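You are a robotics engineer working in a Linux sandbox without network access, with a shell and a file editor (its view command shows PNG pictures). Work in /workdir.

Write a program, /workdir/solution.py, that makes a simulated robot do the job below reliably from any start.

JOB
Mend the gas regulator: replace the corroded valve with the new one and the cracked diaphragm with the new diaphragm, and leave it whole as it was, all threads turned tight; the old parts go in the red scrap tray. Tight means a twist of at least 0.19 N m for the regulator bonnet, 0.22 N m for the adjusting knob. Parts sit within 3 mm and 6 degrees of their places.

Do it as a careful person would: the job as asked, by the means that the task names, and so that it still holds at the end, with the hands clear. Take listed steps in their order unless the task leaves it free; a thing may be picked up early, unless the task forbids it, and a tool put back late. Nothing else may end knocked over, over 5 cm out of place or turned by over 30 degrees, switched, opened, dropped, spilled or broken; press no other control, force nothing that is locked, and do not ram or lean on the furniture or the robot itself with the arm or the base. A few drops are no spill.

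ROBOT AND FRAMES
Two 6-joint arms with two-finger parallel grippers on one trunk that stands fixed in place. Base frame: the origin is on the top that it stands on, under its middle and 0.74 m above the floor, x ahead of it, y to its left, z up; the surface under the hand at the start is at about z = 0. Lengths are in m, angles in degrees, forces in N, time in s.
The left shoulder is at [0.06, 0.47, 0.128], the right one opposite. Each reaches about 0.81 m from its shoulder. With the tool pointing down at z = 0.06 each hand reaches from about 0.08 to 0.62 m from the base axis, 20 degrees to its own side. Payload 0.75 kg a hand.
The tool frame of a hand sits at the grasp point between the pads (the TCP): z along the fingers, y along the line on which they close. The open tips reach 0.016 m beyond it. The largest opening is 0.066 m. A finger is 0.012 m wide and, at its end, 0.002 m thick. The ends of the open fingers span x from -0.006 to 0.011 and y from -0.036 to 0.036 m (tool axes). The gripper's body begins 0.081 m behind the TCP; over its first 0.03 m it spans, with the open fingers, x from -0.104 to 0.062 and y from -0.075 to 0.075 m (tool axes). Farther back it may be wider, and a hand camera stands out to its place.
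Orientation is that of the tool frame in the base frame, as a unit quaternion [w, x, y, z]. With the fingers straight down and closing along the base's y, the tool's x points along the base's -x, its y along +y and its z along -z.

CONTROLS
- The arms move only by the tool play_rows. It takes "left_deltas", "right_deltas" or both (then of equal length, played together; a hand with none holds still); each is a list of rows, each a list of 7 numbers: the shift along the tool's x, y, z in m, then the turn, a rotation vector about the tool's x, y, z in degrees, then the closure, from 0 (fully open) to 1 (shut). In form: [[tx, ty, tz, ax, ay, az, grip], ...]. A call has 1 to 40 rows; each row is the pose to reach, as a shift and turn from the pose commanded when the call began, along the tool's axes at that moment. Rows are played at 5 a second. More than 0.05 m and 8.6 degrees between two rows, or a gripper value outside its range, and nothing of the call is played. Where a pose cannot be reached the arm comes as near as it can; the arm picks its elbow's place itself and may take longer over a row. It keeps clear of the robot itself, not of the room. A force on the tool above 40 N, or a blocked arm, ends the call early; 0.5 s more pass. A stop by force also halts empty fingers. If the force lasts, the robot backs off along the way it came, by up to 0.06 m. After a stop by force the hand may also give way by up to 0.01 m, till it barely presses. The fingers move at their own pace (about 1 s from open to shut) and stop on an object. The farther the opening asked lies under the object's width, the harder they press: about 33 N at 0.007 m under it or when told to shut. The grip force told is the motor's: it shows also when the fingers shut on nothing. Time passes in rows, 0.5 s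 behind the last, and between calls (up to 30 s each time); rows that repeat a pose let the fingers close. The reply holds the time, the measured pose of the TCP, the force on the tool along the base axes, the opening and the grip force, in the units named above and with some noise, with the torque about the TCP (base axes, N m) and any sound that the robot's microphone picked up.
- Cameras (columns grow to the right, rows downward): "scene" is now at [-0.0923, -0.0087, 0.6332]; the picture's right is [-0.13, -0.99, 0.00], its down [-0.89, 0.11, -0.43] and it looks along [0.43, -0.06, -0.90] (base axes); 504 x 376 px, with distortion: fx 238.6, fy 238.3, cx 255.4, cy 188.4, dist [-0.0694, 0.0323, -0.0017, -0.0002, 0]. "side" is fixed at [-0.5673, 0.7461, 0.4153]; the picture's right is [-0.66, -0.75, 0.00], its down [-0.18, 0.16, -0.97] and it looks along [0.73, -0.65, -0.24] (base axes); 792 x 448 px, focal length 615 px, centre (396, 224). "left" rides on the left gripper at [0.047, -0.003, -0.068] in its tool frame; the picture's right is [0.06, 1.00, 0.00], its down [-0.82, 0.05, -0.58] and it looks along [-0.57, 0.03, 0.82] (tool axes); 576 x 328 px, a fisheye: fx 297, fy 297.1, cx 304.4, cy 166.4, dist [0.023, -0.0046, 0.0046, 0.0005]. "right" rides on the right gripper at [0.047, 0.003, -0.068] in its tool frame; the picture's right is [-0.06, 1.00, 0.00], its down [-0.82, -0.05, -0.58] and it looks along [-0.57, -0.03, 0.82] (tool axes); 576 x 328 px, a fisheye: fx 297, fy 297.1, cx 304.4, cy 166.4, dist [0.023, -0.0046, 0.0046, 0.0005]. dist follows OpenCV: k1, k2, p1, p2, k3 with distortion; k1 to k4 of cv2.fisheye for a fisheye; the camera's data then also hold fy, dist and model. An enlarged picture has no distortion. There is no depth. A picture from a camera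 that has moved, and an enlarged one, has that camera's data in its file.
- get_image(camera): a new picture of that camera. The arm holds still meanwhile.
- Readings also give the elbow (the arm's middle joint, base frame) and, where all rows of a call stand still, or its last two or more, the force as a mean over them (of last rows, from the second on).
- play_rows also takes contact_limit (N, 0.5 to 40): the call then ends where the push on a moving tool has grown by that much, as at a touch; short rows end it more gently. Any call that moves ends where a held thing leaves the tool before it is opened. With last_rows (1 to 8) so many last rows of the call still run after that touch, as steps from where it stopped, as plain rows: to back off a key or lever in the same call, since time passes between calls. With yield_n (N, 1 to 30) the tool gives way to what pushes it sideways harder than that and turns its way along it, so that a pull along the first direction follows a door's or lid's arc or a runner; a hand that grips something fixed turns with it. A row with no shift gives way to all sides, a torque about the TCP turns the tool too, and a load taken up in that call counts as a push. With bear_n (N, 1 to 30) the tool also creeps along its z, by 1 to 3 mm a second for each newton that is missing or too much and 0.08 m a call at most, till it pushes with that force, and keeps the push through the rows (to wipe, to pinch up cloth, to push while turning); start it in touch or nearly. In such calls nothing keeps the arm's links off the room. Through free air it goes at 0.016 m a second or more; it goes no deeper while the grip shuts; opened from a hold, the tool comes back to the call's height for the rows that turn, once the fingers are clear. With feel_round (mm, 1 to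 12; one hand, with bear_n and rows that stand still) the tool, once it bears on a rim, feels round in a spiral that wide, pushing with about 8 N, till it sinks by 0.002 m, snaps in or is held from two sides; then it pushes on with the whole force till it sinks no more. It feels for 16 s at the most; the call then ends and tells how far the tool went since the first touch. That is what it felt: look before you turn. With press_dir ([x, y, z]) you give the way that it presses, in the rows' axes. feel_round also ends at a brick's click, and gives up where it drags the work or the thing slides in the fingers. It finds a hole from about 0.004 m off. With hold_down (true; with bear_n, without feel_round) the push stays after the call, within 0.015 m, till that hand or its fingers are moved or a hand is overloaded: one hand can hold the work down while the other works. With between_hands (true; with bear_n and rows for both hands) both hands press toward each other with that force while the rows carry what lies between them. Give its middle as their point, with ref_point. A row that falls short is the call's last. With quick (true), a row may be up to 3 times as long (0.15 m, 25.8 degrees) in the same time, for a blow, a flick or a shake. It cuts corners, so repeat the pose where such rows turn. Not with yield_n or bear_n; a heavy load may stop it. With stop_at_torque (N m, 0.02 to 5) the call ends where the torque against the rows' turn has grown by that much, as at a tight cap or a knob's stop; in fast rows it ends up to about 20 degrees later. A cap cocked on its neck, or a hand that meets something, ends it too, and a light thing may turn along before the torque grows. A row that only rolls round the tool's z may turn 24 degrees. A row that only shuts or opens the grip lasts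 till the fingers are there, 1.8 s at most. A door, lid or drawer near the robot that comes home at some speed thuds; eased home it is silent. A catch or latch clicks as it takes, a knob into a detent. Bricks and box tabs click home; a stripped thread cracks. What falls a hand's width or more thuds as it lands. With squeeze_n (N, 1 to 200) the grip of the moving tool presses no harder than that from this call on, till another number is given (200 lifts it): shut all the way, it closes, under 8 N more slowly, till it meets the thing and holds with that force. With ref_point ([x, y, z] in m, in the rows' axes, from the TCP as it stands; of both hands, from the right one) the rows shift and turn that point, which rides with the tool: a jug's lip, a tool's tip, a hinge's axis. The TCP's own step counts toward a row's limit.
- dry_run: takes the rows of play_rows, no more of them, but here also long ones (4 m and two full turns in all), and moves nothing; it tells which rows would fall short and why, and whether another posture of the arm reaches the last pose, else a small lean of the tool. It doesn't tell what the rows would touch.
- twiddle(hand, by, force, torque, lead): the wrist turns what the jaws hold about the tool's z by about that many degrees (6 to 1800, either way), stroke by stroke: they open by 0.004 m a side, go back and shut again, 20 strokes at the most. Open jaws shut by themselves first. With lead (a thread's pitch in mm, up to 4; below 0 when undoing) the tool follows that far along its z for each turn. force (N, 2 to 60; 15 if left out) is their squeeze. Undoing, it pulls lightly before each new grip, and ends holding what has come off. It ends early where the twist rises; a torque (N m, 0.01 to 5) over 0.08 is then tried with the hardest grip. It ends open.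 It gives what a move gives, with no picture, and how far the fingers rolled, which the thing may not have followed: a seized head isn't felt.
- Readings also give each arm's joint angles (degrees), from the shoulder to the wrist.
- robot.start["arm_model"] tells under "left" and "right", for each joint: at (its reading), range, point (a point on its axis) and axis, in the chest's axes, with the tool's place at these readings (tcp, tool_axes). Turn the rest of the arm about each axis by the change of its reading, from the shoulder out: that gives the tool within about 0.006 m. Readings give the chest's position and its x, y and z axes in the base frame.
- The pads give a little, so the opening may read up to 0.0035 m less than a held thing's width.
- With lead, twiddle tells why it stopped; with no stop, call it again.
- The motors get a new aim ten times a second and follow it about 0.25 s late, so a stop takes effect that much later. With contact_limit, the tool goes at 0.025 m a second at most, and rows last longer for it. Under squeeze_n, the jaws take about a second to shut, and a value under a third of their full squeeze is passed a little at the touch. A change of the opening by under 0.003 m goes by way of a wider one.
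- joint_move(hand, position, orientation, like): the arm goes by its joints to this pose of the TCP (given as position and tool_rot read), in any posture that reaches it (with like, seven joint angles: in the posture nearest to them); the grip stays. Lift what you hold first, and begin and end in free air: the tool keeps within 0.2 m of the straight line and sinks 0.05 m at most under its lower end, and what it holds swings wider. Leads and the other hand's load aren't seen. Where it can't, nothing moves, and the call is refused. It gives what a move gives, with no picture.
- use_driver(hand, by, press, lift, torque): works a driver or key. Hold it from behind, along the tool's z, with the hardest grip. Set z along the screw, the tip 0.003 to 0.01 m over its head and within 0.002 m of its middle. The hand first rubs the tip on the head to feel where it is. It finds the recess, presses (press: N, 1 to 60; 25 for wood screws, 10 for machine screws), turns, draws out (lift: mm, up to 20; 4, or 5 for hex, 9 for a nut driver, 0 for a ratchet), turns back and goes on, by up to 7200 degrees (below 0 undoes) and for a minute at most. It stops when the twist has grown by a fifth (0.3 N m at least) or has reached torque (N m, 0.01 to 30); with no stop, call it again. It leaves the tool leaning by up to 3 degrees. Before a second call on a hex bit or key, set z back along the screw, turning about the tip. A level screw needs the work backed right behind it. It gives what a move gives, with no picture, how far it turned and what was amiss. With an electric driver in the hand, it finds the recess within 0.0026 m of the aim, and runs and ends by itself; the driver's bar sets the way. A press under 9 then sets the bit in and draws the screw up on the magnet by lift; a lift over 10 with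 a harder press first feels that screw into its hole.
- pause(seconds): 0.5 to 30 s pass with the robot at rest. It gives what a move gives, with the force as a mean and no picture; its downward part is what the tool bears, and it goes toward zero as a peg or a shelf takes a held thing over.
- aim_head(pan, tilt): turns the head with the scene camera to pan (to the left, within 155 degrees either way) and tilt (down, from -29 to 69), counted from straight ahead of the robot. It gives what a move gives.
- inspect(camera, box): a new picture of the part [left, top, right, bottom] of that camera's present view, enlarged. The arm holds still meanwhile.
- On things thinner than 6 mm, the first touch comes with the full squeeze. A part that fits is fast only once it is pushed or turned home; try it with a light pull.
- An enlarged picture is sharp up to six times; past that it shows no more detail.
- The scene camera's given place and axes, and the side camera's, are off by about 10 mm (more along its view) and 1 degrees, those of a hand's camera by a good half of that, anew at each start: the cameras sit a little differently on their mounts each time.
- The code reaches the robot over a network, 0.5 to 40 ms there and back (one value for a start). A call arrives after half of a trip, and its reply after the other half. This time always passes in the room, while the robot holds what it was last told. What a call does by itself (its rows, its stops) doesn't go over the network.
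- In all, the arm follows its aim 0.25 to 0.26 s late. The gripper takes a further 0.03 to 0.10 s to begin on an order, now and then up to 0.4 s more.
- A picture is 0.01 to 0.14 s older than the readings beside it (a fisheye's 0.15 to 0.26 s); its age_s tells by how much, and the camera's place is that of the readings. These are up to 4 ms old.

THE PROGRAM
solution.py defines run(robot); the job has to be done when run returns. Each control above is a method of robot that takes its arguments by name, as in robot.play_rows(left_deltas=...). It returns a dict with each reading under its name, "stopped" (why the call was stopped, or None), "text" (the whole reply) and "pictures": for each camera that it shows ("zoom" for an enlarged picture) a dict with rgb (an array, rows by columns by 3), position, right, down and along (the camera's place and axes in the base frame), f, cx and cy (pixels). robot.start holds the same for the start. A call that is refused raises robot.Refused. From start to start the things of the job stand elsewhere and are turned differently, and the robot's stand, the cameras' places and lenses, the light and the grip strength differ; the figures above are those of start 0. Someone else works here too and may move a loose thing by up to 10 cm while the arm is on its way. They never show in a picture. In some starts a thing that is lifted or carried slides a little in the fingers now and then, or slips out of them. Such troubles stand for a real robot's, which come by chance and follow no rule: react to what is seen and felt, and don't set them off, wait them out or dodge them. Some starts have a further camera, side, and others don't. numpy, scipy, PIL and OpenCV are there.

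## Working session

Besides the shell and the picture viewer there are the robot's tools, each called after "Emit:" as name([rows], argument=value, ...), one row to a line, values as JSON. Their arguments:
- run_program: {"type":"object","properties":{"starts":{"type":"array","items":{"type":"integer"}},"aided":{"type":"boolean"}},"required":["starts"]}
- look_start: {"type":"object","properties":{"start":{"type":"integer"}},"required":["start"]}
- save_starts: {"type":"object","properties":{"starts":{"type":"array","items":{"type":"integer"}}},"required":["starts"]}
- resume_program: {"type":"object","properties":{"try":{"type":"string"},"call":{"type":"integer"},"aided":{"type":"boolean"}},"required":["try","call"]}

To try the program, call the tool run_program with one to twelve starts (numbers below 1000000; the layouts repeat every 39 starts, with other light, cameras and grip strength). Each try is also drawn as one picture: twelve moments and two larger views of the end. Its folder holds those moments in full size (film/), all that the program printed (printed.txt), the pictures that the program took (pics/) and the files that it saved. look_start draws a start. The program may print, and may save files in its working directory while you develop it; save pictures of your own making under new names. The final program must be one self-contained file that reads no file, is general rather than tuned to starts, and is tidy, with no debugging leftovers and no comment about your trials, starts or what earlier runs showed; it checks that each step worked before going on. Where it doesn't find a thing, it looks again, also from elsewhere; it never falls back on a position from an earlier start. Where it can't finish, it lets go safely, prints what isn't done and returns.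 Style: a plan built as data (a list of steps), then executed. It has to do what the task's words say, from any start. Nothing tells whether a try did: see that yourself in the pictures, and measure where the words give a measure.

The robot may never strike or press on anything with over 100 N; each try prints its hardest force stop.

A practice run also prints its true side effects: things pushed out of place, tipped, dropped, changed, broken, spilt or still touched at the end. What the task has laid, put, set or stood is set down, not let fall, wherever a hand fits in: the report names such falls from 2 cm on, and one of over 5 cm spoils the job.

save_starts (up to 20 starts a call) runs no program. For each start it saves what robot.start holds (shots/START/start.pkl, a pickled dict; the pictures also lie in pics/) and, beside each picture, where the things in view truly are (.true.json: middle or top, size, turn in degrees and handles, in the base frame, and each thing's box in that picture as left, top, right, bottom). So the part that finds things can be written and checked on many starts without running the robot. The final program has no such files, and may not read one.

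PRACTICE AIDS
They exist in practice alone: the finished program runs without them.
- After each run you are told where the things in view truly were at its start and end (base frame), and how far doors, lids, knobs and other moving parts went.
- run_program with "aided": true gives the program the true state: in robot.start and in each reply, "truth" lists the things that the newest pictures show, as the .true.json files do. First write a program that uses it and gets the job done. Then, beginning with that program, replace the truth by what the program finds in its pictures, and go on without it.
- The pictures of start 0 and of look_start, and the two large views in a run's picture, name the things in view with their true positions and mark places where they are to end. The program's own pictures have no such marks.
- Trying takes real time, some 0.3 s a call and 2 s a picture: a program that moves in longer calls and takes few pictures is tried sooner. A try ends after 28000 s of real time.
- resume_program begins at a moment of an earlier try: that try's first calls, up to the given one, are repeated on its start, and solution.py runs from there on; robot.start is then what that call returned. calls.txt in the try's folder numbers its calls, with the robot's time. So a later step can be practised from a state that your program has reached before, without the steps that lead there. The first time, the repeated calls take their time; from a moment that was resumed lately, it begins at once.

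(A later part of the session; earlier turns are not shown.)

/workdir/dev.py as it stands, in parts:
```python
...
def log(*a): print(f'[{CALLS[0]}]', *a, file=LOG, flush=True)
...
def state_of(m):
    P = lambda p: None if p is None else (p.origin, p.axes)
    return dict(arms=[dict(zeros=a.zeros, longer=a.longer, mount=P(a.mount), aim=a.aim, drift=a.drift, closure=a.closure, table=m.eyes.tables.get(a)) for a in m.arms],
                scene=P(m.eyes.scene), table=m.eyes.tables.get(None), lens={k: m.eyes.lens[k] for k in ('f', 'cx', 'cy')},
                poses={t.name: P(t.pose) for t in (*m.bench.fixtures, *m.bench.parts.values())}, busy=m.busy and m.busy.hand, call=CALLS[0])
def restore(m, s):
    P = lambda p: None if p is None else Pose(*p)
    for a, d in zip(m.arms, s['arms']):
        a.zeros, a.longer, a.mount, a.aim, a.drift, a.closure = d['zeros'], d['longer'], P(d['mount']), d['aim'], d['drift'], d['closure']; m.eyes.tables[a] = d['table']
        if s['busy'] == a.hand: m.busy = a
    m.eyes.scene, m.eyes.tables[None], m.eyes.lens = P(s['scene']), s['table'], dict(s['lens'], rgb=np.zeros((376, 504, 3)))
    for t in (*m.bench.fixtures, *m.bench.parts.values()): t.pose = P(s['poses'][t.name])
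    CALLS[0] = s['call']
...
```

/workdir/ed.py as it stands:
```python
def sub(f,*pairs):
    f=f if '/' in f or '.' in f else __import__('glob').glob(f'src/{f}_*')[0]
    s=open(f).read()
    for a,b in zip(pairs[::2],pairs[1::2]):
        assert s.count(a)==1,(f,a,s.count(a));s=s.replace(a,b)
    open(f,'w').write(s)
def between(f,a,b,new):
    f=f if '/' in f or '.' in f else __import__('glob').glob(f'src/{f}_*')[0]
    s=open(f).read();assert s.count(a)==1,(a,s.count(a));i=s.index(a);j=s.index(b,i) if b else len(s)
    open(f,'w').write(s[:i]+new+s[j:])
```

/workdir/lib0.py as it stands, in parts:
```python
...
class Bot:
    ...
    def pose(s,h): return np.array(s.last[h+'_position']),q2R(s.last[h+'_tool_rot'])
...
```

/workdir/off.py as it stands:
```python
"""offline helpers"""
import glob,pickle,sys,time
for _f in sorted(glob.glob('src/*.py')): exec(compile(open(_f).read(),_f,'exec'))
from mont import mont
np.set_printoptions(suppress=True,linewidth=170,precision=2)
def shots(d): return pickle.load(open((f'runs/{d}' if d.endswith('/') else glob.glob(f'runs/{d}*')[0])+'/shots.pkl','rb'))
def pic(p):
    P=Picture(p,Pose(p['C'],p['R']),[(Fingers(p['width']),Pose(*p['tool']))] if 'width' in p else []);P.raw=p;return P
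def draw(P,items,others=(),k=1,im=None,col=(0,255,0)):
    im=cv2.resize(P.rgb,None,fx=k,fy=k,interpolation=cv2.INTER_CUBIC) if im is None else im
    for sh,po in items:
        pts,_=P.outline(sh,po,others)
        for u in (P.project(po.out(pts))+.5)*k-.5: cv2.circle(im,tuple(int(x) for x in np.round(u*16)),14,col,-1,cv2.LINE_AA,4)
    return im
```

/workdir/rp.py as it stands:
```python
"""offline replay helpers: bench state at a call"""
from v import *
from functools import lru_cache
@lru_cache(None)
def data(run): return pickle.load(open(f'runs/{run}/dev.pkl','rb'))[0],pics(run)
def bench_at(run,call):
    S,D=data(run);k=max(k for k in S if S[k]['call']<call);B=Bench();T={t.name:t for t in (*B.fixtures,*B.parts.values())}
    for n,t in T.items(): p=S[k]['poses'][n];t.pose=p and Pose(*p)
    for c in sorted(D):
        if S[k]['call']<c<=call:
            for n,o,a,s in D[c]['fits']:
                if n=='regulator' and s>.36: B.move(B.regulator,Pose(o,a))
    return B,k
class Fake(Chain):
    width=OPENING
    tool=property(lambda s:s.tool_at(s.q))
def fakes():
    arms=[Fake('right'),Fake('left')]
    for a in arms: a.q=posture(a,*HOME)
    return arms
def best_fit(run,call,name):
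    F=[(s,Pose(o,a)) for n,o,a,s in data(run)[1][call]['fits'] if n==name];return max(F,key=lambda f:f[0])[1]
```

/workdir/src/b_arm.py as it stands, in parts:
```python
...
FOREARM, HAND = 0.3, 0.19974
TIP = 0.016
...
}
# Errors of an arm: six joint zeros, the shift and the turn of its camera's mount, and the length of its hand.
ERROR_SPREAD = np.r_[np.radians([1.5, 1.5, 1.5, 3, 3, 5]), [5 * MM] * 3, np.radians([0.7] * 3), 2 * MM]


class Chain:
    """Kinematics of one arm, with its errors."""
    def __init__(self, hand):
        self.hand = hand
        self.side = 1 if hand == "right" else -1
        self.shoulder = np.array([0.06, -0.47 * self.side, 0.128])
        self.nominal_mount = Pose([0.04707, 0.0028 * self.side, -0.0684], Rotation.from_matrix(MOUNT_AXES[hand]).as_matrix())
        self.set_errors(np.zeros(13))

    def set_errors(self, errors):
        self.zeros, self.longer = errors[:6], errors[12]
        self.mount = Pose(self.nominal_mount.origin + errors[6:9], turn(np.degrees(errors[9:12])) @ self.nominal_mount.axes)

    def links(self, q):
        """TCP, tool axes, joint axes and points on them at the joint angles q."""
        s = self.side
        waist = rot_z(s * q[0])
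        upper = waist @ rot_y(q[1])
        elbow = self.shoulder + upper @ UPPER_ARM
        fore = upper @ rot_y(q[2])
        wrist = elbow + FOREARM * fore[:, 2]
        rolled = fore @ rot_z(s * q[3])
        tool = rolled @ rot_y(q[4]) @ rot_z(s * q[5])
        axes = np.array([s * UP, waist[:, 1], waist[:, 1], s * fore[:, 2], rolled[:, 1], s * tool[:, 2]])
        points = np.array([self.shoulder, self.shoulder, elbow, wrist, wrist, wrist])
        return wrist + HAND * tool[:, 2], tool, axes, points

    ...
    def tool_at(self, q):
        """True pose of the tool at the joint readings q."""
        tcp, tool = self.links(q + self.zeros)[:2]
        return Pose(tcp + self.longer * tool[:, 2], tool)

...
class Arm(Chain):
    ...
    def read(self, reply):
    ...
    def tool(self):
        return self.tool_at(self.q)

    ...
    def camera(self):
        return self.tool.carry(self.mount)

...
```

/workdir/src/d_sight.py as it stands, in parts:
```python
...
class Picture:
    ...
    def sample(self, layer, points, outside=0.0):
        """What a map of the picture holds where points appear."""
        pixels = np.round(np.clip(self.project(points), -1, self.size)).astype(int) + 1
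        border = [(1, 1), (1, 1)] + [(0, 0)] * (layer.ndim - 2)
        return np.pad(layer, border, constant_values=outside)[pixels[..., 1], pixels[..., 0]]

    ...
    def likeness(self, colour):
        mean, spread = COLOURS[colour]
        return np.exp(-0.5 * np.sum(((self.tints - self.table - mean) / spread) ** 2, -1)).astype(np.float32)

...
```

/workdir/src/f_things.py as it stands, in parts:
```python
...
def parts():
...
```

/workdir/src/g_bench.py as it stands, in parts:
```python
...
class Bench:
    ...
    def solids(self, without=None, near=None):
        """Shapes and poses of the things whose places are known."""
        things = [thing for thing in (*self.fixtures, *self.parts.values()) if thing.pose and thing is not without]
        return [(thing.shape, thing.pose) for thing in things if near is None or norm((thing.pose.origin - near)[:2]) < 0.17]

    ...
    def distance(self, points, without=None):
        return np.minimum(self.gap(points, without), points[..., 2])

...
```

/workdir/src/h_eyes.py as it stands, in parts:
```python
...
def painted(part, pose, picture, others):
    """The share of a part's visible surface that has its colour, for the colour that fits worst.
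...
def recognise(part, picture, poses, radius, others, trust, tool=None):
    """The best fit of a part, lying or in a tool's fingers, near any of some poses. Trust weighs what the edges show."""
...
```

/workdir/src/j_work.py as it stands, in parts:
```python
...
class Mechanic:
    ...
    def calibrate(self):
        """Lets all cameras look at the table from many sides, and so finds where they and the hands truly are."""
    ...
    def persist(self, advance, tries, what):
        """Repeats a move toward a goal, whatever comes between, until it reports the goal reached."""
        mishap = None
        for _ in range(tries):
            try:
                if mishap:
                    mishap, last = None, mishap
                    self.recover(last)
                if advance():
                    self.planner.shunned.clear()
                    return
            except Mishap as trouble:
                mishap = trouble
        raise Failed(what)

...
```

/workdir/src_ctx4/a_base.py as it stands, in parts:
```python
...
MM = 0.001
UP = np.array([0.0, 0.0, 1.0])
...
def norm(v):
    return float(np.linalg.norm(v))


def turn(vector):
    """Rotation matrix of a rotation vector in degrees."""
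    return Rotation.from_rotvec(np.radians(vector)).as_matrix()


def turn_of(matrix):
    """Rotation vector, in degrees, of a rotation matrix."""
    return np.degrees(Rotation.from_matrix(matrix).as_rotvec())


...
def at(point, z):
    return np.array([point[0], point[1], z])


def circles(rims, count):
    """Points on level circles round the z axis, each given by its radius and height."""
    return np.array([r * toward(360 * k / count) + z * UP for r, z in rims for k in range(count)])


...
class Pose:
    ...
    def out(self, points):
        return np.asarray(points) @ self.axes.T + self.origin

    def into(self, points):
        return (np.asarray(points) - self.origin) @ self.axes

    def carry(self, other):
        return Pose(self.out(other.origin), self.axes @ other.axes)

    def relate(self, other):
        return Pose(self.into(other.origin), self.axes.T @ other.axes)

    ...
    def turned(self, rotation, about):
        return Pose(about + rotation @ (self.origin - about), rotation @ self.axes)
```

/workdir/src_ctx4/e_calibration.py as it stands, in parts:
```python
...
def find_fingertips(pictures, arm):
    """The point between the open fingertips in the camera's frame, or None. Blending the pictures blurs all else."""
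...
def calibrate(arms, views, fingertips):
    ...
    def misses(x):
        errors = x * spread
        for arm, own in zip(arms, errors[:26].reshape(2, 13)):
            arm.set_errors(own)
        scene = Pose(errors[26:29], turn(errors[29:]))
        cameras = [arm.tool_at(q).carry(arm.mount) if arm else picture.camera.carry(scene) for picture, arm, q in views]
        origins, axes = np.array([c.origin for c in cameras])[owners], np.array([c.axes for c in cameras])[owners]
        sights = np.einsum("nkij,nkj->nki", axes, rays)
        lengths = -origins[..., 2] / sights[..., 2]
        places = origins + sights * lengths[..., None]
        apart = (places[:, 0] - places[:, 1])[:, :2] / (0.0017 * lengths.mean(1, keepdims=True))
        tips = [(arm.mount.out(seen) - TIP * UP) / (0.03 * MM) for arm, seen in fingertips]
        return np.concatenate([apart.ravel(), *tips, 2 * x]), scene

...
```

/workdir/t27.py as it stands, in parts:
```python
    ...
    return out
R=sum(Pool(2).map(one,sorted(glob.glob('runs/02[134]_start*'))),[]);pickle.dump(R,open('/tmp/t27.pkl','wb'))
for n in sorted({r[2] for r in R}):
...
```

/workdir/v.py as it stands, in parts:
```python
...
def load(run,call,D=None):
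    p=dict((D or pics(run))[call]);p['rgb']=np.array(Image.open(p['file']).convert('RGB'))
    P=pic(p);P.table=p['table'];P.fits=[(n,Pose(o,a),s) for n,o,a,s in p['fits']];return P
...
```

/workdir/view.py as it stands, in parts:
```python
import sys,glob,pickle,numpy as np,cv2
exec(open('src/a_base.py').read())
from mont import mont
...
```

```bash
cd /workdir && grep -n "button\|STEP" runs/029_start24/log.txt | cut -c1-170 | head -60; python3 - <<'E'
import pickle,numpy as np
S,D=pickle.load(open('runs/029_start24/dev.pkl','rb'))
for a in S[1]['arms']: print(np.degrees(a['zeros']).round(2),a['longer']*1000,a['mount'][0]*1000)
E
```

```text
1:[0] STEP 0 find the cameras' places and the things  real 0s cpu 1s
36:[61] STEP 1 find the new valve  real 120s cpu 26s
47:[78] STEP 2 find the new diaphragm  real 144s cpu 35s
50:[81] STEP 3 unscrew the bonnet  real 150s cpu 36s
104:[133] STEP 4 lay the bonnet aside  real 325s cpu 53s
117:[144] STEP 5 lay the button aside  real 348s cpu 55s
118:[144]   grasp button right [178.7 -87.  124.9] yaw -158 lean 0 rise 19 w 32 cpu 0.2
122:[147]    see button n1 0.64 [181.9 -85.3  98.6] tilt 1.1@164  TRUE [0.177, -0.086, 0.108] t0
136:[158]    see button n1 0.52 [182.  -85.8 116.8] tilt 1.2@160 inhand [ 3.4  0.1 24.9] slant 0.9 TRUE [0.177, -0.087, 0.127] t0
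138:[160]    see button n1 0.67 [108.1  56.9  38.2] tilt 0.6@-127 inhand [ 3.4  0.1 25. ] slant 0.7 TRUE [0.102, 0.056, 0.05] t1
147:[168]    see button n1 0.32 [107.2  51.3  -1.2] tilt 6.0@26  TRUE [0.103, 0.052, 0.008] t0
148:[168]    see button n58 0.33 [107.2  51.2  -1.1] tilt 6.1@27  TRUE [0.103, 0.052, 0.008] t0
149:[168]   MISHAP the button is not where it was
153:[172]    see button n58 0.65 [109.7  52.1  -0.9] tilt 0.4@-117  TRUE [0.103, 0.052, 0.008] t0
154:[172] STEP 6 lay the spring aside  real 406s cpu 65s
192:[203] STEP 7 lay the ring aside  real 457s cpu 68s
227:[231] STEP 8 scrap the cracked diaphragm  real 506s cpu 71s
260:[257] STEP 9 scrap the corroded valve  real 561s cpu 80s
297:[287] STEP 10 fit the new valve  real 618s cpu 88s
337:[319] STEP 11 fit the new diaphragm  real 665s cpu 92s
401:[375] STEP 12 put the ring back  real 751s cpu 97s
442:[408] STEP 13 put the spring back  real 809s cpu 101s
545:[493] STEP 14 put the button back  real 949s cpu 112s
546:[493]   grasp button right [112.1  54.8  23.6] yaw 48 lean 0 rise 19 w 32 cpu 1.7
548:[495]    see button n1 0.22 [109.5  52.5  -4. ] tilt 0.8@158  TRUE [0.103, 0.052, 0.008] t0
549:[495]    see button n58 0.31 [108.6  54.4   1.2] tilt 20.3@-113  TRUE [0.103, 0.052, 0.008] t0
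550:[495]   MISHAP the button is not where it was
555:[500]    see button n58 0.66 [109.7  52.2  -1.1] tilt 0.3@-106  TRUE [0.103, 0.052, 0.008] t0
561:[504]   grasp button right [111.5  55.3  23.4] yaw 59 lean 0 rise 19 w 32 cpu 1.7
564:[507]    see button n1 0.21 [109.5  52.3  -4. ] tilt 0.7@148  TRUE [0.103, 0.052, 0.008] t0
565:[507]    see button n58 0.31 [108.1  53.2   0.6] tilt 15.3@-98  TRUE [0.103, 0.052, 0.008] t0
566:[507]   MISHAP the button is not where it was
570:[511]    see button n58 0.64 [109.6  52.   -1.2] tilt 0.3@-107  TRUE [0.103, 0.052, 0.008] t0
576:[515]   grasp button right [111.5  55.   23.3] yaw 58 lean 0 rise 19 w 32 cpu 1.4
579:[518]    see button n1 0.30 [109.5  52.   -1.6] tilt 0.4@-152  TRUE [0.103, 0.052, 0.008] t0
580:[518]    see button n58 0.30 [109.5  51.9  -1.6] tilt 0.4@-178  TRUE [0.103, 0.052, 0.008] t0
581:[518]   MISHAP the button is not where it was
585:[522]    see button n58 0.64 [109.7  52.   -0.8] tilt 0.4@-107  TRUE [0.103, 0.052, 0.008] t0
591:[526]   grasp button right [111.6  55.1  23.7] yaw 58 lean 0 rise 19 w 32 cpu 1.7
594:[529]    see button n1 0.30 [108.2  51.9  -1.1] tilt 7.1@-49  TRUE [0.103, 0.052, 0.008] t0
595:[529]    see button n58 0.31 [111.1  52.1   0.9] tilt 17.1@-137  TRUE [0.103, 0.052, 0.008] t0
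596:[529]   MISHAP the button is not where it was
600:[533]    see button n58 0.65 [109.5  52.3  -1. ] tilt 0.5@-109  TRUE [0.103, 0.052, 0.008] t0
606:[537]   grasp button right [111.5  55.3  23.5] yaw 56 lean 0 rise 19 w 32 cpu 1.8
609:[540]    see button n1 0.26 [107.7  49.    1.5] tilt 7.0@58  TRUE [0.103, 0.052, 0.008] t0
610:[540]    see button n58 0.27 [107.9  50.   -0.4] tilt 12.0@48  TRUE [0.103, 0.052, 0.008] t0
611:[540]   MISHAP the button is not where it was
615:[544]    see button n58 0.67 [109.6  52.1  -0.9] tilt 0.4@-111  TRUE [0.103, 0.052, 0.008] t0
621:[548]   grasp button right [111.7  55.   23.6] yaw 54 lean 0 rise 19 w 32 cpu 1.7
624:[551]    see button n1 0.27 [109.4  52.1  -1.3] tilt 0.5@-156  TRUE [0.103, 0.052, 0.008] t0
625:[551]    see button n58 0.31 [108.3  53.1   0.8] tilt 15.5@-110  TRUE [0.103, 0.052, 0.008] t0
626:[551]   MISHAP the button is not where it was
630:[555]    see button n58 0.65 [109.6  52.2  -1. ] tilt 0.4@-113  TRUE [0.103, 0.052, 0.008] t0
636:[559]   grasp button right [111.8  55.   23.5] yaw 52 lean 0 rise 19 w 32 cpu 1.7
639:[562]    see button n1 0.21 [109.4  52.1  -1.3] tilt 0.5@-120  TRUE [0.103, 0.052, 0.008] t0
640:[562]    see button n58 0.31 [108.4  54.1   1.1] tilt 19.3@-105  TRUE [0.103, 0.052, 0.008] t0
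641:[562]   MISHAP the button is not where it was
645:[566]    see button n58 0.65 [109.6  52.3  -1. ] tilt 0.4@-109  TRUE [0.103, 0.052, 0.008] t0
651:[570]   grasp button right [111.6  55.3  23.5] yaw 56 lean 0 rise 19 w 32 cpu 1.6
654:[573]    see button n1 0.27 [109.5  52.3  -1.5] tilt 0.7@-140  TRUE [0.103, 0.052, 0.008] t0
[-0.68 -0.16 -0.49  1.42 -0.05 -4.29] 0.9892128083799623 [ 39.45320919   1.9669537  -57.99875664]
[-0.3   0.07 -0.11  1.48 -1.9   1.06] -0.10345683808883951 [ 48.53779384   1.00047084 -73.64642158]
```

```bash
cd /workdir && cat v.py; cat > t34.py <<'E'
from rp import *
run='029_start24';S,D=data(run)
for c in (168,495,507,518,529,540):
    P=load(run,c,D);B,k=bench_at(run,c);part=B.parts['button'];po=Pose([.1096,.0522,-.001])
    others=B.solids(part,po.origin)
    f=recognise(part,P,[po],.012,others,lambda p:1)
    print(c,'raw %.2f'%f.score,f.pose.origin*1000,'tilt %.1f'%f.pose.tilt,'painted %.2f'%painted(part,f.pose,P,others),'gap %.1f'%(1000*B.distance(f.pose.out(part.shape.rims),part).min()),'eye',(P.camera.origin-po.origin)*1000)
    pts=f.pose.out(circles(np.array([(5,15),(11,15)])*MM,12))
    print('   tint',np.median(P.sample(P.tints,pts)-P.table,0),P.table,np.median(P.sample(P.likeness('steel'),pts)))
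E
python3 t34.py; python3 v.py 029_start24 3 0.7 168 495 507 518 500 147
```

```text
"""v.py RUN cols scale call[r]... : pictures of a run with their fits (r = raw)"""
from off import *
from PIL import Image
SH={t.name:t.shape for t in fixtures()+parts()}
def pics(run):
    L=pickle.load(open(f'runs/{run}/dev.pkl','rb'))[1];F=sorted(glob.glob(f'runs/{run}/pics/*_zoom.png'),key=lambda f:int(f.split('/')[-1].split('_')[0]))
    return {p['call']:dict(p,file=f) for p,f in zip(L,F[len(F)-len(L):])}
def load(run,call,D=None):
    p=dict((D or pics(run))[call]);p['rgb']=np.array(Image.open(p['file']).convert('RGB'))
    P=pic(p);P.table=p['table'];P.fits=[(n,Pose(o,a),s) for n,o,a,s in p['fits']];return P
if __name__=='__main__':
    run=sys.argv[1];D=pics(run);ims=[]
    for c in sys.argv[4:]:
        P=load(run,int(c.rstrip('r')),D);im=P.rgb.copy()
        if not c.endswith('r'):
            best={}
            for n,po,s in P.fits:
                if s>best.get(n,(None,-1))[1]: best[n]=(po,s)
            for n,(po,s) in best.items(): im=draw(P,[(SH[n],po)],im=im,col=(0,255,255) if n in('regulator','tray') else (0,255,0))
        cv2.putText(im,c,(4,24),0,.9,(0,255,0),2);ims.append(im)
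    mont(ims,'pics/m.png',int(sys.argv[2]),float(sys.argv[3]))
168 raw 0.65 [109.48  52.33  -3.82] tilt 0.7 painted 1.00 gap -3.9 eye [-20.29 -28.67  98.17]
   tint [-0.22  0.16  0.34] [ 0.31 -0.29  4.69] 0.9354971
495 raw 0.66 [109.53  52.52  -4.01] tilt 0.8 painted 1.00 gap -4.2 eye [-28.52 -24.44 106.84]
   tint [-0.22  0.16  0.35] [ 0.31 -0.29  4.69] 0.9509648
507 raw 0.65 [109.48  52.34  -4.04] tilt 0.7 painted 1.00 gap -4.2 eye [-18.82 -27.62 103.45]
   tint [-0.22  0.16  0.3 ] [ 0.31 -0.29  4.69] 0.94470775
518 raw 0.65 [109.63  52.35  -3.95] tilt 0.7 painted 1.00 gap -4.1 eye [-20.33 -32.3  103.97]
   tint [-0.22  0.16  0.34] [ 0.31 -0.29  4.69] 0.941323
529 raw 0.66 [109.6   52.51  -4.04] tilt 0.6 painted 1.00 gap -4.2 eye [-14.1  -32.32 106.4 ]
   tint [-0.21  0.16  0.27] [ 0.31 -0.29  4.69] 0.93441117
540 raw 0.67 [109.67  52.6   -4.  ] tilt 0.8 painted 1.00 gap -4.1 eye [-26.92 -29.22 105.99]
   tint [-0.22  0.16  0.48] [ 0.31 -0.29  4.69] 0.9247552
```

View /workdir/pics/m.png

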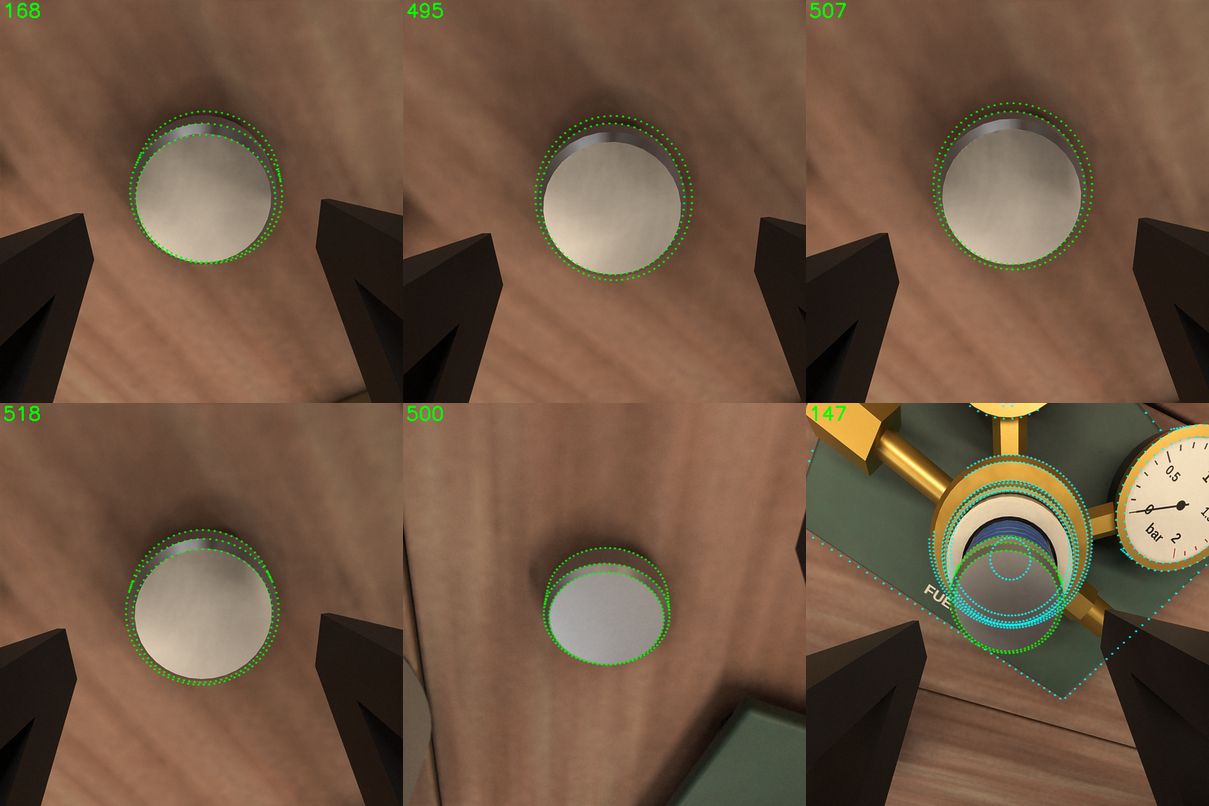

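```bash
cd /workdir && cat > t35.py <<'E'
"""height error of parts that truly stand on the table, by posture"""
from rp import *
from multiprocessing import Pool
def one(d):
    run=d[5:];S,D=data(run);out=[];inhand=set()
    for l in open(d+'/log.txt'):
        if 'inhand' in l: inhand.add(int(l[1:l.index(']')]))
    for c,p in D.items():
        if c in inhand or p['hand']=='scene': continue
        for name in {f[0] for f in p['fits']}-{'regulator','tray','board','leaflet'}:
            tr=[t for t in p['truth'] or [] if t['name'].endswith(name.split()[-1]) and (' ' not in name or t['name']==name)]
            if not tr or tr[0]['tilt']>3: continue
            B,k=bench_at(run,c);part=B.parts[name];old=best_fit(run,c,name);t=np.array(tr[0]['centre'])
            tz=t[2]-(part.shape.height/2 if name!='bonnet' else .0346)
            if tz>.012 or norm(old.origin[:2]-t[:2])>.012: continue
            P=load(run,c,D);part.pose=old
            f=recognise(part,P,[Pose(at(old.origin,tz))],.012,B.solids(part,old.origin),lambda p:1)
            ch=Chain(p['hand']);w=ch.links(p['q'])[3][3]-ch.shoulder
            out.append((run,c,name,p['hand'],f.score,(f.pose.origin[2]-tz)*1000,f.pose.tilt,norm(w[:2]),np.degrees(p['q'][0]),p['C'][2],np.degrees(p['q'][5])))
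    return out
R=sum(Pool(2).map(one,sorted(glob.glob('runs/02[13479]_start*'))),[]);pickle.dump(R,open('/tmp/t35.pkl','wb'))
R=[r for r in R if r[4]>.45 and r[6]<4]
for n in sorted({r[2] for r in R}):
    z=np.array([r[5] for r in R if r[2]==n and r[0][:3]!='029']);print(n,len(z),'mean %.1f sd %.1f'%(z.mean(),z.std()),np.percentile(z,[0,2,98,100]).round(1))
for run in sorted({r[0] for r in R}):
    z=np.array([r[5] for r in R if r[0]==run]);
    if np.abs(z).max()>2.4: print(run,len(z),'mean %.1f sd %.1f'%(z.mean(),z.std()),z.min().round(1),z.max().round(1))
E
time python3 t35.py
```

```text
bonnet 80 mean -0.7 sd 0.6 [-2.1 -1.9  0.7  0.7]
button 86 mean -0.7 sd 0.5 [-1.8 -1.6  0.3  0.4]
corroded valve 77 mean 0.2 sd 0.5 [-0.8 -0.7  1.2  1.4]
cracked diaphragm 78 mean -0.4 sd 0.5 [-1.2 -1.1  0.5  0.6]
new diaphragm 83 mean -0.8 sd 0.6 [-2.2 -2.1  0.4  0.6]
new valve 105 mean -0.5 sd 0.6 [-1.8 -1.6  0.6  1.2]
ring 91 mean 0.0 sd 0.6 [-1.1 -1.1  1.3  1.3]
spring 88 mean -0.2 sd 0.6 [-1.7 -1.3  1.1  1.3]
029_start24 43 mean -2.3 sd 1.8 -4.7 0.7
real	2m5.455s
user	3m25.672s
sys	0m1.696s
```

```bash
cd /workdir && python3 - <<'E'
import pickle,numpy as np
R=pickle.load(open('/tmp/t35.pkl','rb'))
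seen=set()
for r in R:
    if r[0][:3]=='029' and r[4]>.45 and (r[2]!='button' or r[1]<520): print(r[1],r[2],r[3],np.round(r[4:],2))
E
cat > t36.py <<'E'
"""replay the calibration of a run"""
from rp import *
def views_of(run):
    S,D=data(run);arms=[Fake('right'),Fake('left')];V=[];tips=[]
    calls=sorted(D)[:26]
    for c in calls:
        P=load(run,c,D);a={'right':arms[0],'left':arms[1],'scene':None}[D[c]['hand']];V.append((P,a,D[c].get('q')))
    for a in arms: tips.append((a,find_fingertips([v[0] for v in V if v[1] is a],a)))
    return arms,V,tips
if __name__=='__main__':
    for run in sys.argv[1:]:
        arms,V,tips=views_of(run)
        print(run,[None if t is None else (t*1000).round(1) for a,t in tips],'nominal',arms[0].nominal_mount.into(TIP*UP)*1000)
        sc,marks=calibrate(arms,V,[t for t in tips if t[1] is not None]);print(marks)
        for a in arms: print(np.degrees(a.zeros),a.longer*1000,a.nominal_mount.into(a.mount.origin)*1000,turn_of(a.mount.axes@a.nominal_mount.axes.T))
        print('scene',sc.origin*1000,turn_of(sc.axes))
E
python3 t36.py 029_start24 027_start43 027_start44
```

```text
78 new valve left [ 0.57 -1.52  0.14  0.49 61.84  0.15  0.7 ]
81 new diaphragm left [ 0.66 -1.23  0.31  0.41 60.14  0.14 -1.59]
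144 bonnet right [   0.54   -0.73    0.16    0.43   53.97    0.18 -122.27]
168 button right [ 0.65 -4.34  0.71  0.53 85.23  0.1  29.71]
172 button left [ 0.65 -1.42  0.42  0.37 83.27  0.14 -8.4 ]
203 spring right [  0.56   0.7    0.52   0.44  40.94   0.12 -15.6 ]
231 ring right [ 0.75 -0.14  0.58  0.53 52.99  0.09 -3.16]
257 cracked diaphragm right [ 0.72 -0.37  0.42  0.31 41.08  0.11 13.61]
287 corroded valve right [ 0.59  0.63  0.54  0.31 27.59  0.11 31.81]
289 new valve right [ 0.67 -1.47  0.58  0.54 61.18  0.11 32.08]
323 new diaphragm left [ 0.67 -1.58  0.27  0.43 59.12  0.11  3.7 ]
379 ring right [ 0.73  0.13  0.6   0.53 53.36  0.1   0.81]
411 spring right [ 0.56  0.59  0.65  0.44 41.03  0.13 -8.59]
495 button right [ 0.66 -4.52  0.74  0.53 85.34  0.11 41.04]
500 button left [ 0.66 -1.54  0.31  0.37 83.1   0.14 -7.99]
507 button right [ 0.65 -4.57  0.73  0.53 84.97  0.1  29.13]
511 button left [ 0.64 -1.68  0.34  0.38 83.75  0.15 -7.58]
518 button right [ 0.65 -4.44  0.69  0.52 84.97  0.1  30.8 ]
029_start24 [array([ -0.3, -10.4,  83.2]), array([ -3.3, -12.2, 101.2])] nominal [ -0.03 -10.08  96.15]
[ 444  813  282  567 1019  676 1121  678  868  908 1132  881 1032  931  619 1070  693  639  737  560  758  591  720  708  367  950]
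[-0.68 -0.16 -0.49  1.42 -0.05 -4.29] 0.9892128083799623 [-0.38  0.26 12.91] [-0.38 -0.03 -0.08]
[-0.3   0.07 -0.11  1.48 -1.9   1.06] -0.10345683808883951 [ 3.88  2.01 -5.  ] [ 0.46 -0.14 -0.08]
scene [-5.2  -0.24 16.75] [-0.05  0.24  0.24]
027_start43 [array([  5.2, -13. ,  99.4]), array([-1.1, -6.1, 98.9])] nominal [ -0.03 -10.08  96.15]
[ 813 1142  675  806  747  449  743  729  690  599  995  723  939  713  523  922 1024 1026 1083 1011 1111  740 1013  820  398 1328]
[ 0.31  0.32 -0.41 -1.74 -0.26 -3.2 ] -0.21927134116014163 [-5.83  3.03 -3.25] [-0.41  0.08  0.03]
[-0.37 -0.12 -0.45  1.61 -0.78  2.41] 0.7920831930158853 [ 1.13 -3.56 -2.65] [ 0.08  0.15 -0.07]
scene [-0.49  0.4  16.35] [ 0.59  0.39 -0.36]
027_start44 [array([  4.6, -15.1,  93.9]), array([  2.7, -11.3,  90. ])] nominal [ -0.03 -10.08  96.15]
[ 694 1043  590  584  912  224  744  838  900  798 1092  703  895  613  460  827  827 1004  973  783 1151  612  960  785  388 1068]
[-0.03  0.3  -0.37 -1.95  1.63  2.55] -0.36551804173338887 [-4.53  4.48  2.2 ] [ 0.07 -0.33  0.12]
[ 0.5  -0.21 -0.31  0.39 -1.45  2.1 ] 0.22263660267598326 [-2.01  2.52  6.3 ] [ 0.54  0.75 -0.01]
scene [-13.29  -4.34   1.08] [ 0.37  0.4  -0.47]
```

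```bash
cd /workdir && cp -r src src_v1 && python3 - <<'E'
from ed import *
sub('a','''# Errors of an arm: six joint zeros, the shift and the turn of its camera's mount, and the length of its hand.
ERROR_SPREAD = np.r_[np.radians([1.5, 1.5, 1.5, 3, 3, 5]), [5 * MM] * 3, np.radians([0.7] * 3), 2 * MM]
''','''# Errors of an arm: six joint zeros, the shift and the turn of its camera's mount, the length of its hand, the tilt of its foot.
ERROR_SPREAD = np.r_[np.radians([1.5, 1.5, 1.5, 3, 3, 5]), [5 * MM] * 3, np.radians([0.7] * 3), 2 * MM, np.radians([0.4] * 2)]
''') if 'Errors of an arm' in open('src/a_base.py').read() else None
E
grep -n "Errors of an arm" src/*.py
```

```text
src/b_arm.py:20:# Errors of an arm: six joint zeros, the shift and the turn of its camera's mount, and the length of its hand.
```

```bash
cd /workdir && python3 - <<'E'
from ed import *
sub('b','''# Errors of an arm: six joint zeros, the shift and the turn of its camera's mount, and the length of its hand.
ERROR_SPREAD = np.r_[np.radians([1.5, 1.5, 1.5, 3, 3, 5]), [5 * MM] * 3, np.radians([0.7] * 3), 2 * MM]
''','''# Errors of an arm: six joint zeros, the shift and the turn of its camera's mount, the length of its hand, the tilt of its foot.
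ERROR_SPREAD = np.r_[np.radians([1.5, 1.5, 1.5, 3, 3, 5]), [5 * MM] * 3, np.radians([0.7] * 3), 2 * MM, np.radians([0.4] * 2)]
''','self.set_errors(np.zeros(13))','self.set_errors(0 * ERROR_SPREAD)',
'''        self.zeros, self.longer = errors[:6], errors[12]
''','''        self.zeros, self.longer = errors[:6], errors[12]
        self.foot = Pose([0, 0, 0]).turned(turn(np.degrees([*errors[13:], 0])), self.shoulder)
''','return Pose(tcp + self.longer * tool[:, 2], tool)','return self.foot.carry(Pose(tcp + self.longer * tool[:, 2], tool))',
'''        s = self.side
        wrist = pose.origin - (HAND''','''        s, pose = self.side, self.foot.relate(pose)
        wrist = pose.origin - (HAND''')
sub('e','errors[:26].reshape(2, 13)','errors[:-6].reshape(2, -1)','Pose(errors[26:29], turn(errors[29:]))','Pose(errors[-6:-3], turn(errors[-3:]))')
sub('dev.py','dict(zeros=a.zeros, longer','dict(foot=P(a.foot), zeros=a.zeros, longer',"m.eyes.tables[a] = d['table']","m.eyes.tables[a] = d['table']; a.foot = P(d.get('foot')) or a.foot")
E
cat > t37.py <<'E'
"""recalibrate with the present src; compare later fits with the truth"""
from t36 import *
from multiprocessing import Pool
def one(d):
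    run=d[5:];S,D=data(run);arms,V,tips=views_of(run);A={a.hand:a for a in arms}
    sc,marks=calibrate(arms,V,[t for t in tips if t[1] is not None]);out=[];inhand=set()
    for l in open(d+'/log.txt'):
        if 'inhand' in l: inhand.add(int(l[1:l.index(']')]))
    PT={p.name:p for p in parts()}
    for c,p in D.items():
        if c in inhand or p['hand']=='scene': continue
        a=A[p['hand']];new=a.tool_at(p['q']).carry(a.mount);old=Pose(p['C'],p['R'])
        for name in {f[0] for f in p['fits']}-{'tray','board','leaflet'}:
            f=best_fit(run,c,name);s=max(x[3] for x in p['fits'] if x[0]==name)
            if name=='regulator':
                if s<.4: continue
                f=f.carry(Pose([0,0,.06]));t=np.array([np.nan,np.nan,.06])
            else:
                tr=[t for t in p['truth'] or [] if t['name'].endswith(name.split()[-1]) and (' ' not in name or t['name']==name)]
                if not tr or tr[0]['tilt']>3 or f.tilt>4 or s<(.45 if run[:3]!='029' else .2): continue
                t=np.array(tr[0]['centre'])-UP*(PT[name].shape.height/2 if name!='bonnet' else .0346)
                if norm(f.origin-t)>.014: continue
            g=new.carry(old.relate(f));out.append((run,c,name,p['hand'],*(f.origin-t)*1000,*(g.origin-t)*1000,f.tilt,g.tilt,np.degrees(p['q'][0])))
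    return out,(run,[turn_of(a.foot.axes)[:2] for a in arms],marks.sum())
if __name__=='__main__':
    R=Pool(2).map(one,sorted(glob.glob('runs/02[13479]_start*')));pickle.dump(R,open('/tmp/t37.pkl','wb'))
E
time python3 t37.py; cat > t38.py <<'E'
import pickle,numpy as np
np.set_printoptions(suppress=True,linewidth=170,precision=2)
R=pickle.load(open('/tmp/t37.pkl','rb'))
T=np.array([np.ravel(r[1][1]) for r in R]);print('foot tilt sd',T.std(0),'max',np.abs(T).max(0),'24:',T[-1])
X=sum((r[0] for r in R),[])
for n in sorted({x[2] for x in X}):
    a=np.array([x[4:] for x in X if x[2]==n and x[0][:3]!='029']);print('%-18s'%n,len(a),'z old %.2f %.2f new %.2f %.2f'%(a[:,2].mean(),a[:,2].std(),a[:,5].mean(),a[:,5].std()),'range',np.percentile(a[:,2],[0,100]),np.percentile(a[:,5],[0,100]),'tilt',a[:,6].mean().round(2),a[:,7].mean().round(2))
o=[];n=[]
for r in R:
    a=np.array([x[4:] for x in r[0] if x[2]!='regulator']);o.append(a[:,:3].std(0));n.append(a[:,3:6].std(0))
print('within-run scatter old',np.mean(o,0),np.max(o,0),'new',np.mean(n,0),np.max(n,0))
for x in R[-1][0][:40]: print(x[1:4],np.array(x[4:]))
E
python3 t38.py
```

```text
Still running in the background as job /tmp/bash_jobs.1000/7176b817f220 (pid 8501).
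```

```bash
cat /tmp/bash_jobs.1000/7176b817f220/stdout /tmp/bash_jobs.1000/7176b817f220/stderr
```

```text
foot tilt sd [0.17 0.23 0.18 0.27] max [0.56 0.76 0.55 0.65] 24: [-0.1   0.76  0.55  0.36]
bonnet             368 z old -0.10 0.66 new 0.10 0.57 range [-2.2   1.56] [-1.62  1.27] tilt 0.49 0.48
button             188 z old -0.40 0.55 new -0.18 0.40 range [-1.8   1.04] [-1.32  0.87] tilt 0.23 0.2
corroded valve     116 z old 0.18 0.67 new 0.26 0.67 range [-1.88  2.22] [-1.27  3.11] tilt 0.84 0.81
cracked diaphragm  123 z old -0.45 1.13 new -0.37 1.09 range [-1.88 10.01] [-1.57 10.24] tilt 0.4 0.37
new diaphragm      122 z old -0.76 0.62 new -0.65 0.42 range [-2.25  0.66] [-1.89  0.87] tilt 0.32 0.31
new valve          148 z old -0.46 0.56 new -0.31 0.47 range [-1.76  1.39] [-1.26  1.4 ] tilt 0.53 0.49
regulator          818 z old -0.08 0.43 new 0.10 0.35 range [-1.3   1.08] [-1.31  1.26] tilt 0.07 0.13
ring               180 z old -0.28 0.64 new -0.10 0.43 range [-1.79  1.34] [-1.36  1.  ] tilt 0.28 0.23
spring             183 z old -0.28 0.89 new -0.13 0.79 range [-2.24  8.16] [-1.92  7.95] tilt 0.43 0.41
within-run scatter old [0.81 0.81 0.66] [1.89 1.33 3.53] new [0.8  0.76 0.57] [1.83 1.32 3.4 ]
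(78, 'new valve', 'left') [ 6.44 -1.72 -1.54  5.17 -1.28 -0.65  0.12  0.02 61.84]
(81, 'new diaphragm', 'left') [ 6.69 -0.49 -1.29  5.5   0.04 -0.63  0.33  0.38 60.14]
(85, 'bonnet', 'right') [ 4.75 -0.01 -1.92  3.99  0.05 -0.38  1.26  0.8  72.79]
(85, 'regulator', 'right') [  nan   nan -0.72   nan   nan  0.82  0.03  0.68 72.79]
(144, 'bonnet', 'right') [ 5.88 -0.34 -0.77  4.74  0.04 -0.81  0.18  0.53 53.97]
(147, 'regulator', 'right') [  nan   nan -1.36   nan   nan  0.15  0.14  0.55 73.48]
(147, 'button', 'right') [ 4.86  0.67 -1.91  4.59  0.68 -0.39  1.11  0.44 73.48]
(172, 'button', 'left') [ 6.7   0.13 -1.44  5.33  0.92 -0.35  0.41  0.34 83.27]
(175, 'regulator', 'right') [  nan   nan -1.8    nan   nan -0.29  0.19  0.42 72.78]
(175, 'spring', 'right') [ 4.9   0.17 -2.33  4.27  0.39 -0.82  0.58  0.09 72.78]
(203, 'spring', 'right') [ 5.23 -0.95  0.87  4.28 -0.58 -0.05  0.47  0.04 40.94]
(206, 'ring', 'right') [ 4.79  0.12 -2.62  4.13  0.4  -1.1   0.7   0.52 73.64]
(206, 'regulator', 'right') [  nan   nan -1.87   nan   nan -0.36  0.23  0.38 73.64]
(231, 'ring', 'right') [ 5.82 -0.64 -0.13  4.64 -0.14 -0.42  0.6   0.15 52.99]
(234, 'cracked diaphragm', 'right') [ 4.69  0.16 -2.27  4.02  0.48 -0.77  0.97  0.62 73.51]
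(234, 'regulator', 'right') [  nan   nan -1.96   nan   nan -0.46  0.21  0.4  73.51]
(257, 'cracked diaphragm', 'right') [ 4.77 -0.18 -0.36  3.97  0.29 -0.8   0.41  0.24 41.08]
(260, 'corroded valve', 'right') [ 4.89  1.25 -2.99  4.13  1.62 -1.48  2.59  2.88 73.22]
(260, 'regulator', 'right') [  nan   nan -1.95   nan   nan -0.44  0.2   0.41 73.22]
(287, 'corroded valve', 'right') [ 3.94 -0.99  0.91  3.3  -0.74  0.05  0.62  0.37 27.59]
(289, 'new valve', 'right') [ 5.63 -0.75 -1.51  4.35 -0.23 -1.05  0.57  0.19 61.18]
(319, 'regulator', 'right') [  nan   nan -1.7    nan   nan -0.2   0.2   0.42 72.73]
(319, 'new valve', 'right') [ 4.87  0.55 -1.91  4.13  0.95 -0.41  0.96  0.45 72.73]
(323, 'new diaphragm', 'left') [ 6.57 -0.57 -1.59  5.46 -0.07 -0.85  0.27  0.32 59.12]
(375, 'new diaphragm', 'left') [ 6.04 -1.57 -2.09  4.86 -0.93 -0.68  0.25  0.22 78.2 ]
(375, 'regulator', 'left') [  nan   nan -1.57   nan   nan -0.15  0.1   0.26 78.2 ]
(379, 'ring', 'right') [ 5.96 -0.82  0.12  4.77 -0.34 -0.16  0.65  0.17 53.36]
(408, 'ring', 'right') [ 5.53  0.71 -2.7   4.88  1.05 -1.2   0.77  0.42 73.16]
(408, 'regulator', 'right') [  nan   nan -1.8    nan   nan -0.3   0.12  0.49 73.16]
(411, 'spring', 'right') [ 5.24 -1.26  0.68  4.29 -0.91 -0.24  0.56  0.32 41.03]
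(454, 'regulator', 'right') [  nan   nan -1.84   nan   nan -0.31  0.19  0.42 72.6 ]
(456, 'regulator', 'right') [  nan   nan -1.84   nan   nan -0.36  0.23  0.37 71.36]
(493, 'regulator', 'right') [  nan   nan -1.76   nan   nan -0.27  0.2   0.4  71.41]
(493, 'spring', 'right') [ 4.87  0.35 -2.05  4.23  0.56 -0.56  0.73  0.3  71.41]
(500, 'button', 'left') [ 6.66  0.18 -1.55  5.3   0.96 -0.47  0.3   0.34 83.1 ]
(504, 'regulator', 'right') [  nan   nan -1.21   nan   nan  0.26  0.17  0.47 76.52]
(504, 'spring', 'right') [ 5.39  0.75 -2.    4.76  0.82 -0.52  1.31  0.89 76.52]
(511, 'button', 'left') [ 6.6  -0.02 -1.7   5.23  0.77 -0.6   0.33  0.35 83.75]
(515, 'regulator', 'right') [  nan   nan -1.49   nan   nan -0.01  0.16  0.47 76.19]
(515, 'spring', 'right') [ 5.23  0.91 -2.39  4.59  0.96 -0.91  1.29  0.88 76.19]

real	13m46.944s
user	25m35.879s
sys	0m49.864s
```

```bash
cd /workdir && python3 - <<'E'
from ed import *
sub('j','''        mishap = None
        for _ in range(tries):
''','''        mishap, earlier = None, len(self.planner.shunned)
        for _ in range(tries):
''','self.planner.shunned.clear()','del self.planner.shunned[earlier:]')
E
sed -i "s#runs/02\[134\]_start\*#runs/02[349]_start*#" t27.py; cp /tmp/t27.pkl /tmp/t27_old.pkl 2>/dev/null
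(time python3 t27.py) > /tmp/t27_a.txt 2>&1; cat /tmp/t27_a.txt
```

```text
bonnet true [0.46 0.47 0.53 0.54 0.55 0.56] 10 false [0.59 0.12]
button true [0.3  0.31 0.31 0.32 0.32 0.32] 90 false [0.62 0.56 0.55 0.51 0.51 0.49]
corroded valve true [0.47 0.48 0.48 0.48 0.49 0.5 ] 18 false [0.27 0.  ]
cracked diaphragm true [0.46 0.5  0.51 0.54 0.57 0.57] 13 false [0.36 0.07 0.  ]
new diaphragm true [0.57 0.58 0.6  0.62 0.62 0.66] 25 false []
new valve true [0.11 0.34 0.35 0.38 0.59 0.61] 10 false [0.35 0.3 ]
ring true [0.58 0.61 0.62 0.68 0.72 0.73] 14 false [0.29 0.26 0.03 0.  ]
spring true [0.05 0.1  0.13 0.14 0.14 0.15] 73 false [0.34 0.32 0.3  0.16 0.08 0.02]
023 0 200 button False False [ 0.43  0.43 58.14 -1.  ]
023 0 204 spring True True [ 0.13  0.14 10.11  0.  ]
023 0 224 spring True True [0.36 0.36 1.36 0.  ]
023 0 239 spring True True [0.27 0.37 2.12 0.  ]
023 0 272 spring True True [0.29 0.3  4.04 0.  ]
023 0 281 spring True False [ 0.19  0.08 14.86  0.  ]
023 0 315 spring True True [0.34 0.4  2.06 0.  ]
023 0 318 spring True True [0.36 0.37 1.28 0.  ]
023 0 348 spring True True [0.28 0.29 0.77 0.  ]
023 0 350 spring True True [0.29 0.33 4.19 0.  ]
023 0 386 spring True True [0.4  0.4  1.27 0.  ]
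023 13 220 button False False [ 0.25  0.36 45.84  1.  ]
023 13 249 spring True True [0.15 0.1  1.62 0.  ]
023 13 268 spring True True [0.35 0.35 1.26 0.  ]
023 13 290 spring True True [ 0.15  0.15 13.89  0.  ]
023 13 310 spring True True [ 0.21  0.2  12.63  0.  ]
023 13 325 spring True True [ 0.07  0.15 14.44  0.  ]
023 13 351 spring True True [ 0.09  0.13 13.96  0.  ]
023 13 353 spring True True [ 0.06  0.05 12.79  0.  ]
023 13 385 spring True True [0.13 0.14 1.96 0.  ]
023 14 450 spring True True [ 0.36  0.35 89.95 91.  ]
023 15 853 button False False [  0.48   0.48   0.33 180.  ]
023 16 219 spring False False [ 0.39  0.34 15.23  0.  ]
023 16 365 new valve True True [ 0.3   0.34 85.09 90.  ]
023 6 239 bonnet False False [  0.58   0.59 101.7  101.  ]
023 7 272 cracked diaphragm False False [  0.44   0.36 123.9    0.  ]
023 8 580 button True True [  0.4   0.4 178.7 180. ]
024 1 205 spring True True [ 0.26  0.25 93.56 90.  ]
024 1 209 spring True True [ 0.37  0.36 90.39 90.  ]
024 12 484 button False False [ 0.41  0.49  1.11 -1.  ]
024 12 534 button True True [ 0.37  0.37 89.56 90.  ]
024 12 540 button True True [ 0.4   0.4  90.05 90.  ]
024 12 559 button True True [ 0.3   0.38 89.37 90.  ]
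024 12 562 button True True [ 0.39  0.39 90.73 90.  ]
024 12 575 button True True [ 0.39  0.39 90.02 90.  ]
024 12 594 button True True [ 0.32  0.39 89.29 90.  ]
024 12 597 button True True [ 0.15  0.33 89.87 90.  ]
024 12 611 button True True [ 0.37  0.37 89.97 90.  ]
024 12 677 button True True [ 0.32  0.39 89.27 90.  ]
024 12 680 button True True [ 0.13  0.3  89.91 90.  ]
024 12 694 button True True [ 0.37  0.37 90.   90.  ]
024 12 763 button True True [ 0.14  0.32 89.96 90.  ]
024 12 777 button True True [ 0.37  0.37 90.05 90.  ]
024 12 831 button False False [ 0.5   0.55 31.39 -1.  ]
024 12 834 button False False [ 0.29  0.51 37.81 -1.  ]
024 12 838 button False False [ 0.55  0.56 21.94 -1.  ]
024 12 845 button False False [ 0.51  0.51 12.46 -1.  ]
024 12 848 button False False [  0.57   0.62 175.84  -1.  ]
024 12 957 button True True [ 0.37  0.37 89.91 90.  ]
024 12 959 button True True [ 0.32  0.32 90.   90.  ]
024 12 1012 spring True True [ 0.34  0.34 88.05 90.  ]
024 12 1015 spring True True [ 0.36  0.36 92.75 90.  ]
024 12 1030 spring True True [ 0.43  0.4  86.63 90.  ]
024 12 1033 spring True True [ 0.37  0.38 90.59 90.  ]
024 12 1062 spring True True [ 0.34  0.35 90.32 90.  ]
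024 12 1067 spring True False [ 0.    0.02 13.04 90.  ]
024 12 1100 spring True True [ 0.33  0.33 94.53 90.  ]
024 14 412 new valve True True [ 0.31  0.35 12.79  0.  ]
024 14 520 spring True True [ 0.32  0.35 91.68 90.  ]
024 15 637 button True True [ 0.39  0.39 90.01 90.  ]
024 16 354 new valve True True [0.01 0.11 1.52 0.  ]
024 2 365 new valve False False [ 0.35  0.35 83.8  89.  ]
024 2 385 new valve True True [ 0.42  0.38 88.99 89.  ]
024 6 248 button False False [ 0.32  0.38 51.54 -1.  ]
024 6 264 button False False [ 0.34  0.34 14.66 -1.  ]
029 24 168 button True True [0.33 0.33 6.09 0.  ]
029 24 518 button True True [0.3  0.34 0.78 0.  ]
029 24 540 button True True [0.27 0.33 5.5  0.  ]
029 24 551 button False True [0.31 0.31 5.91 0.  ]
029 24 584 button False True [0.3  0.32 5.61 0.  ]
029 24 595 button True False [ 0.31  0.32 15.38  0.  ]
029 24 606 button True False [ 0.32  0.32 17.08  0.  ]
029 24 617 button True True [0.31 0.33 5.4  0.  ]
029 24 639 button True True [0.29 0.32 5.5  0.  ]
029 24 651 button True True [ 0.31  0.31 14.88  0.  ]

real	8m0.464s
user	14m18.070s
sys	0m3.859s
```

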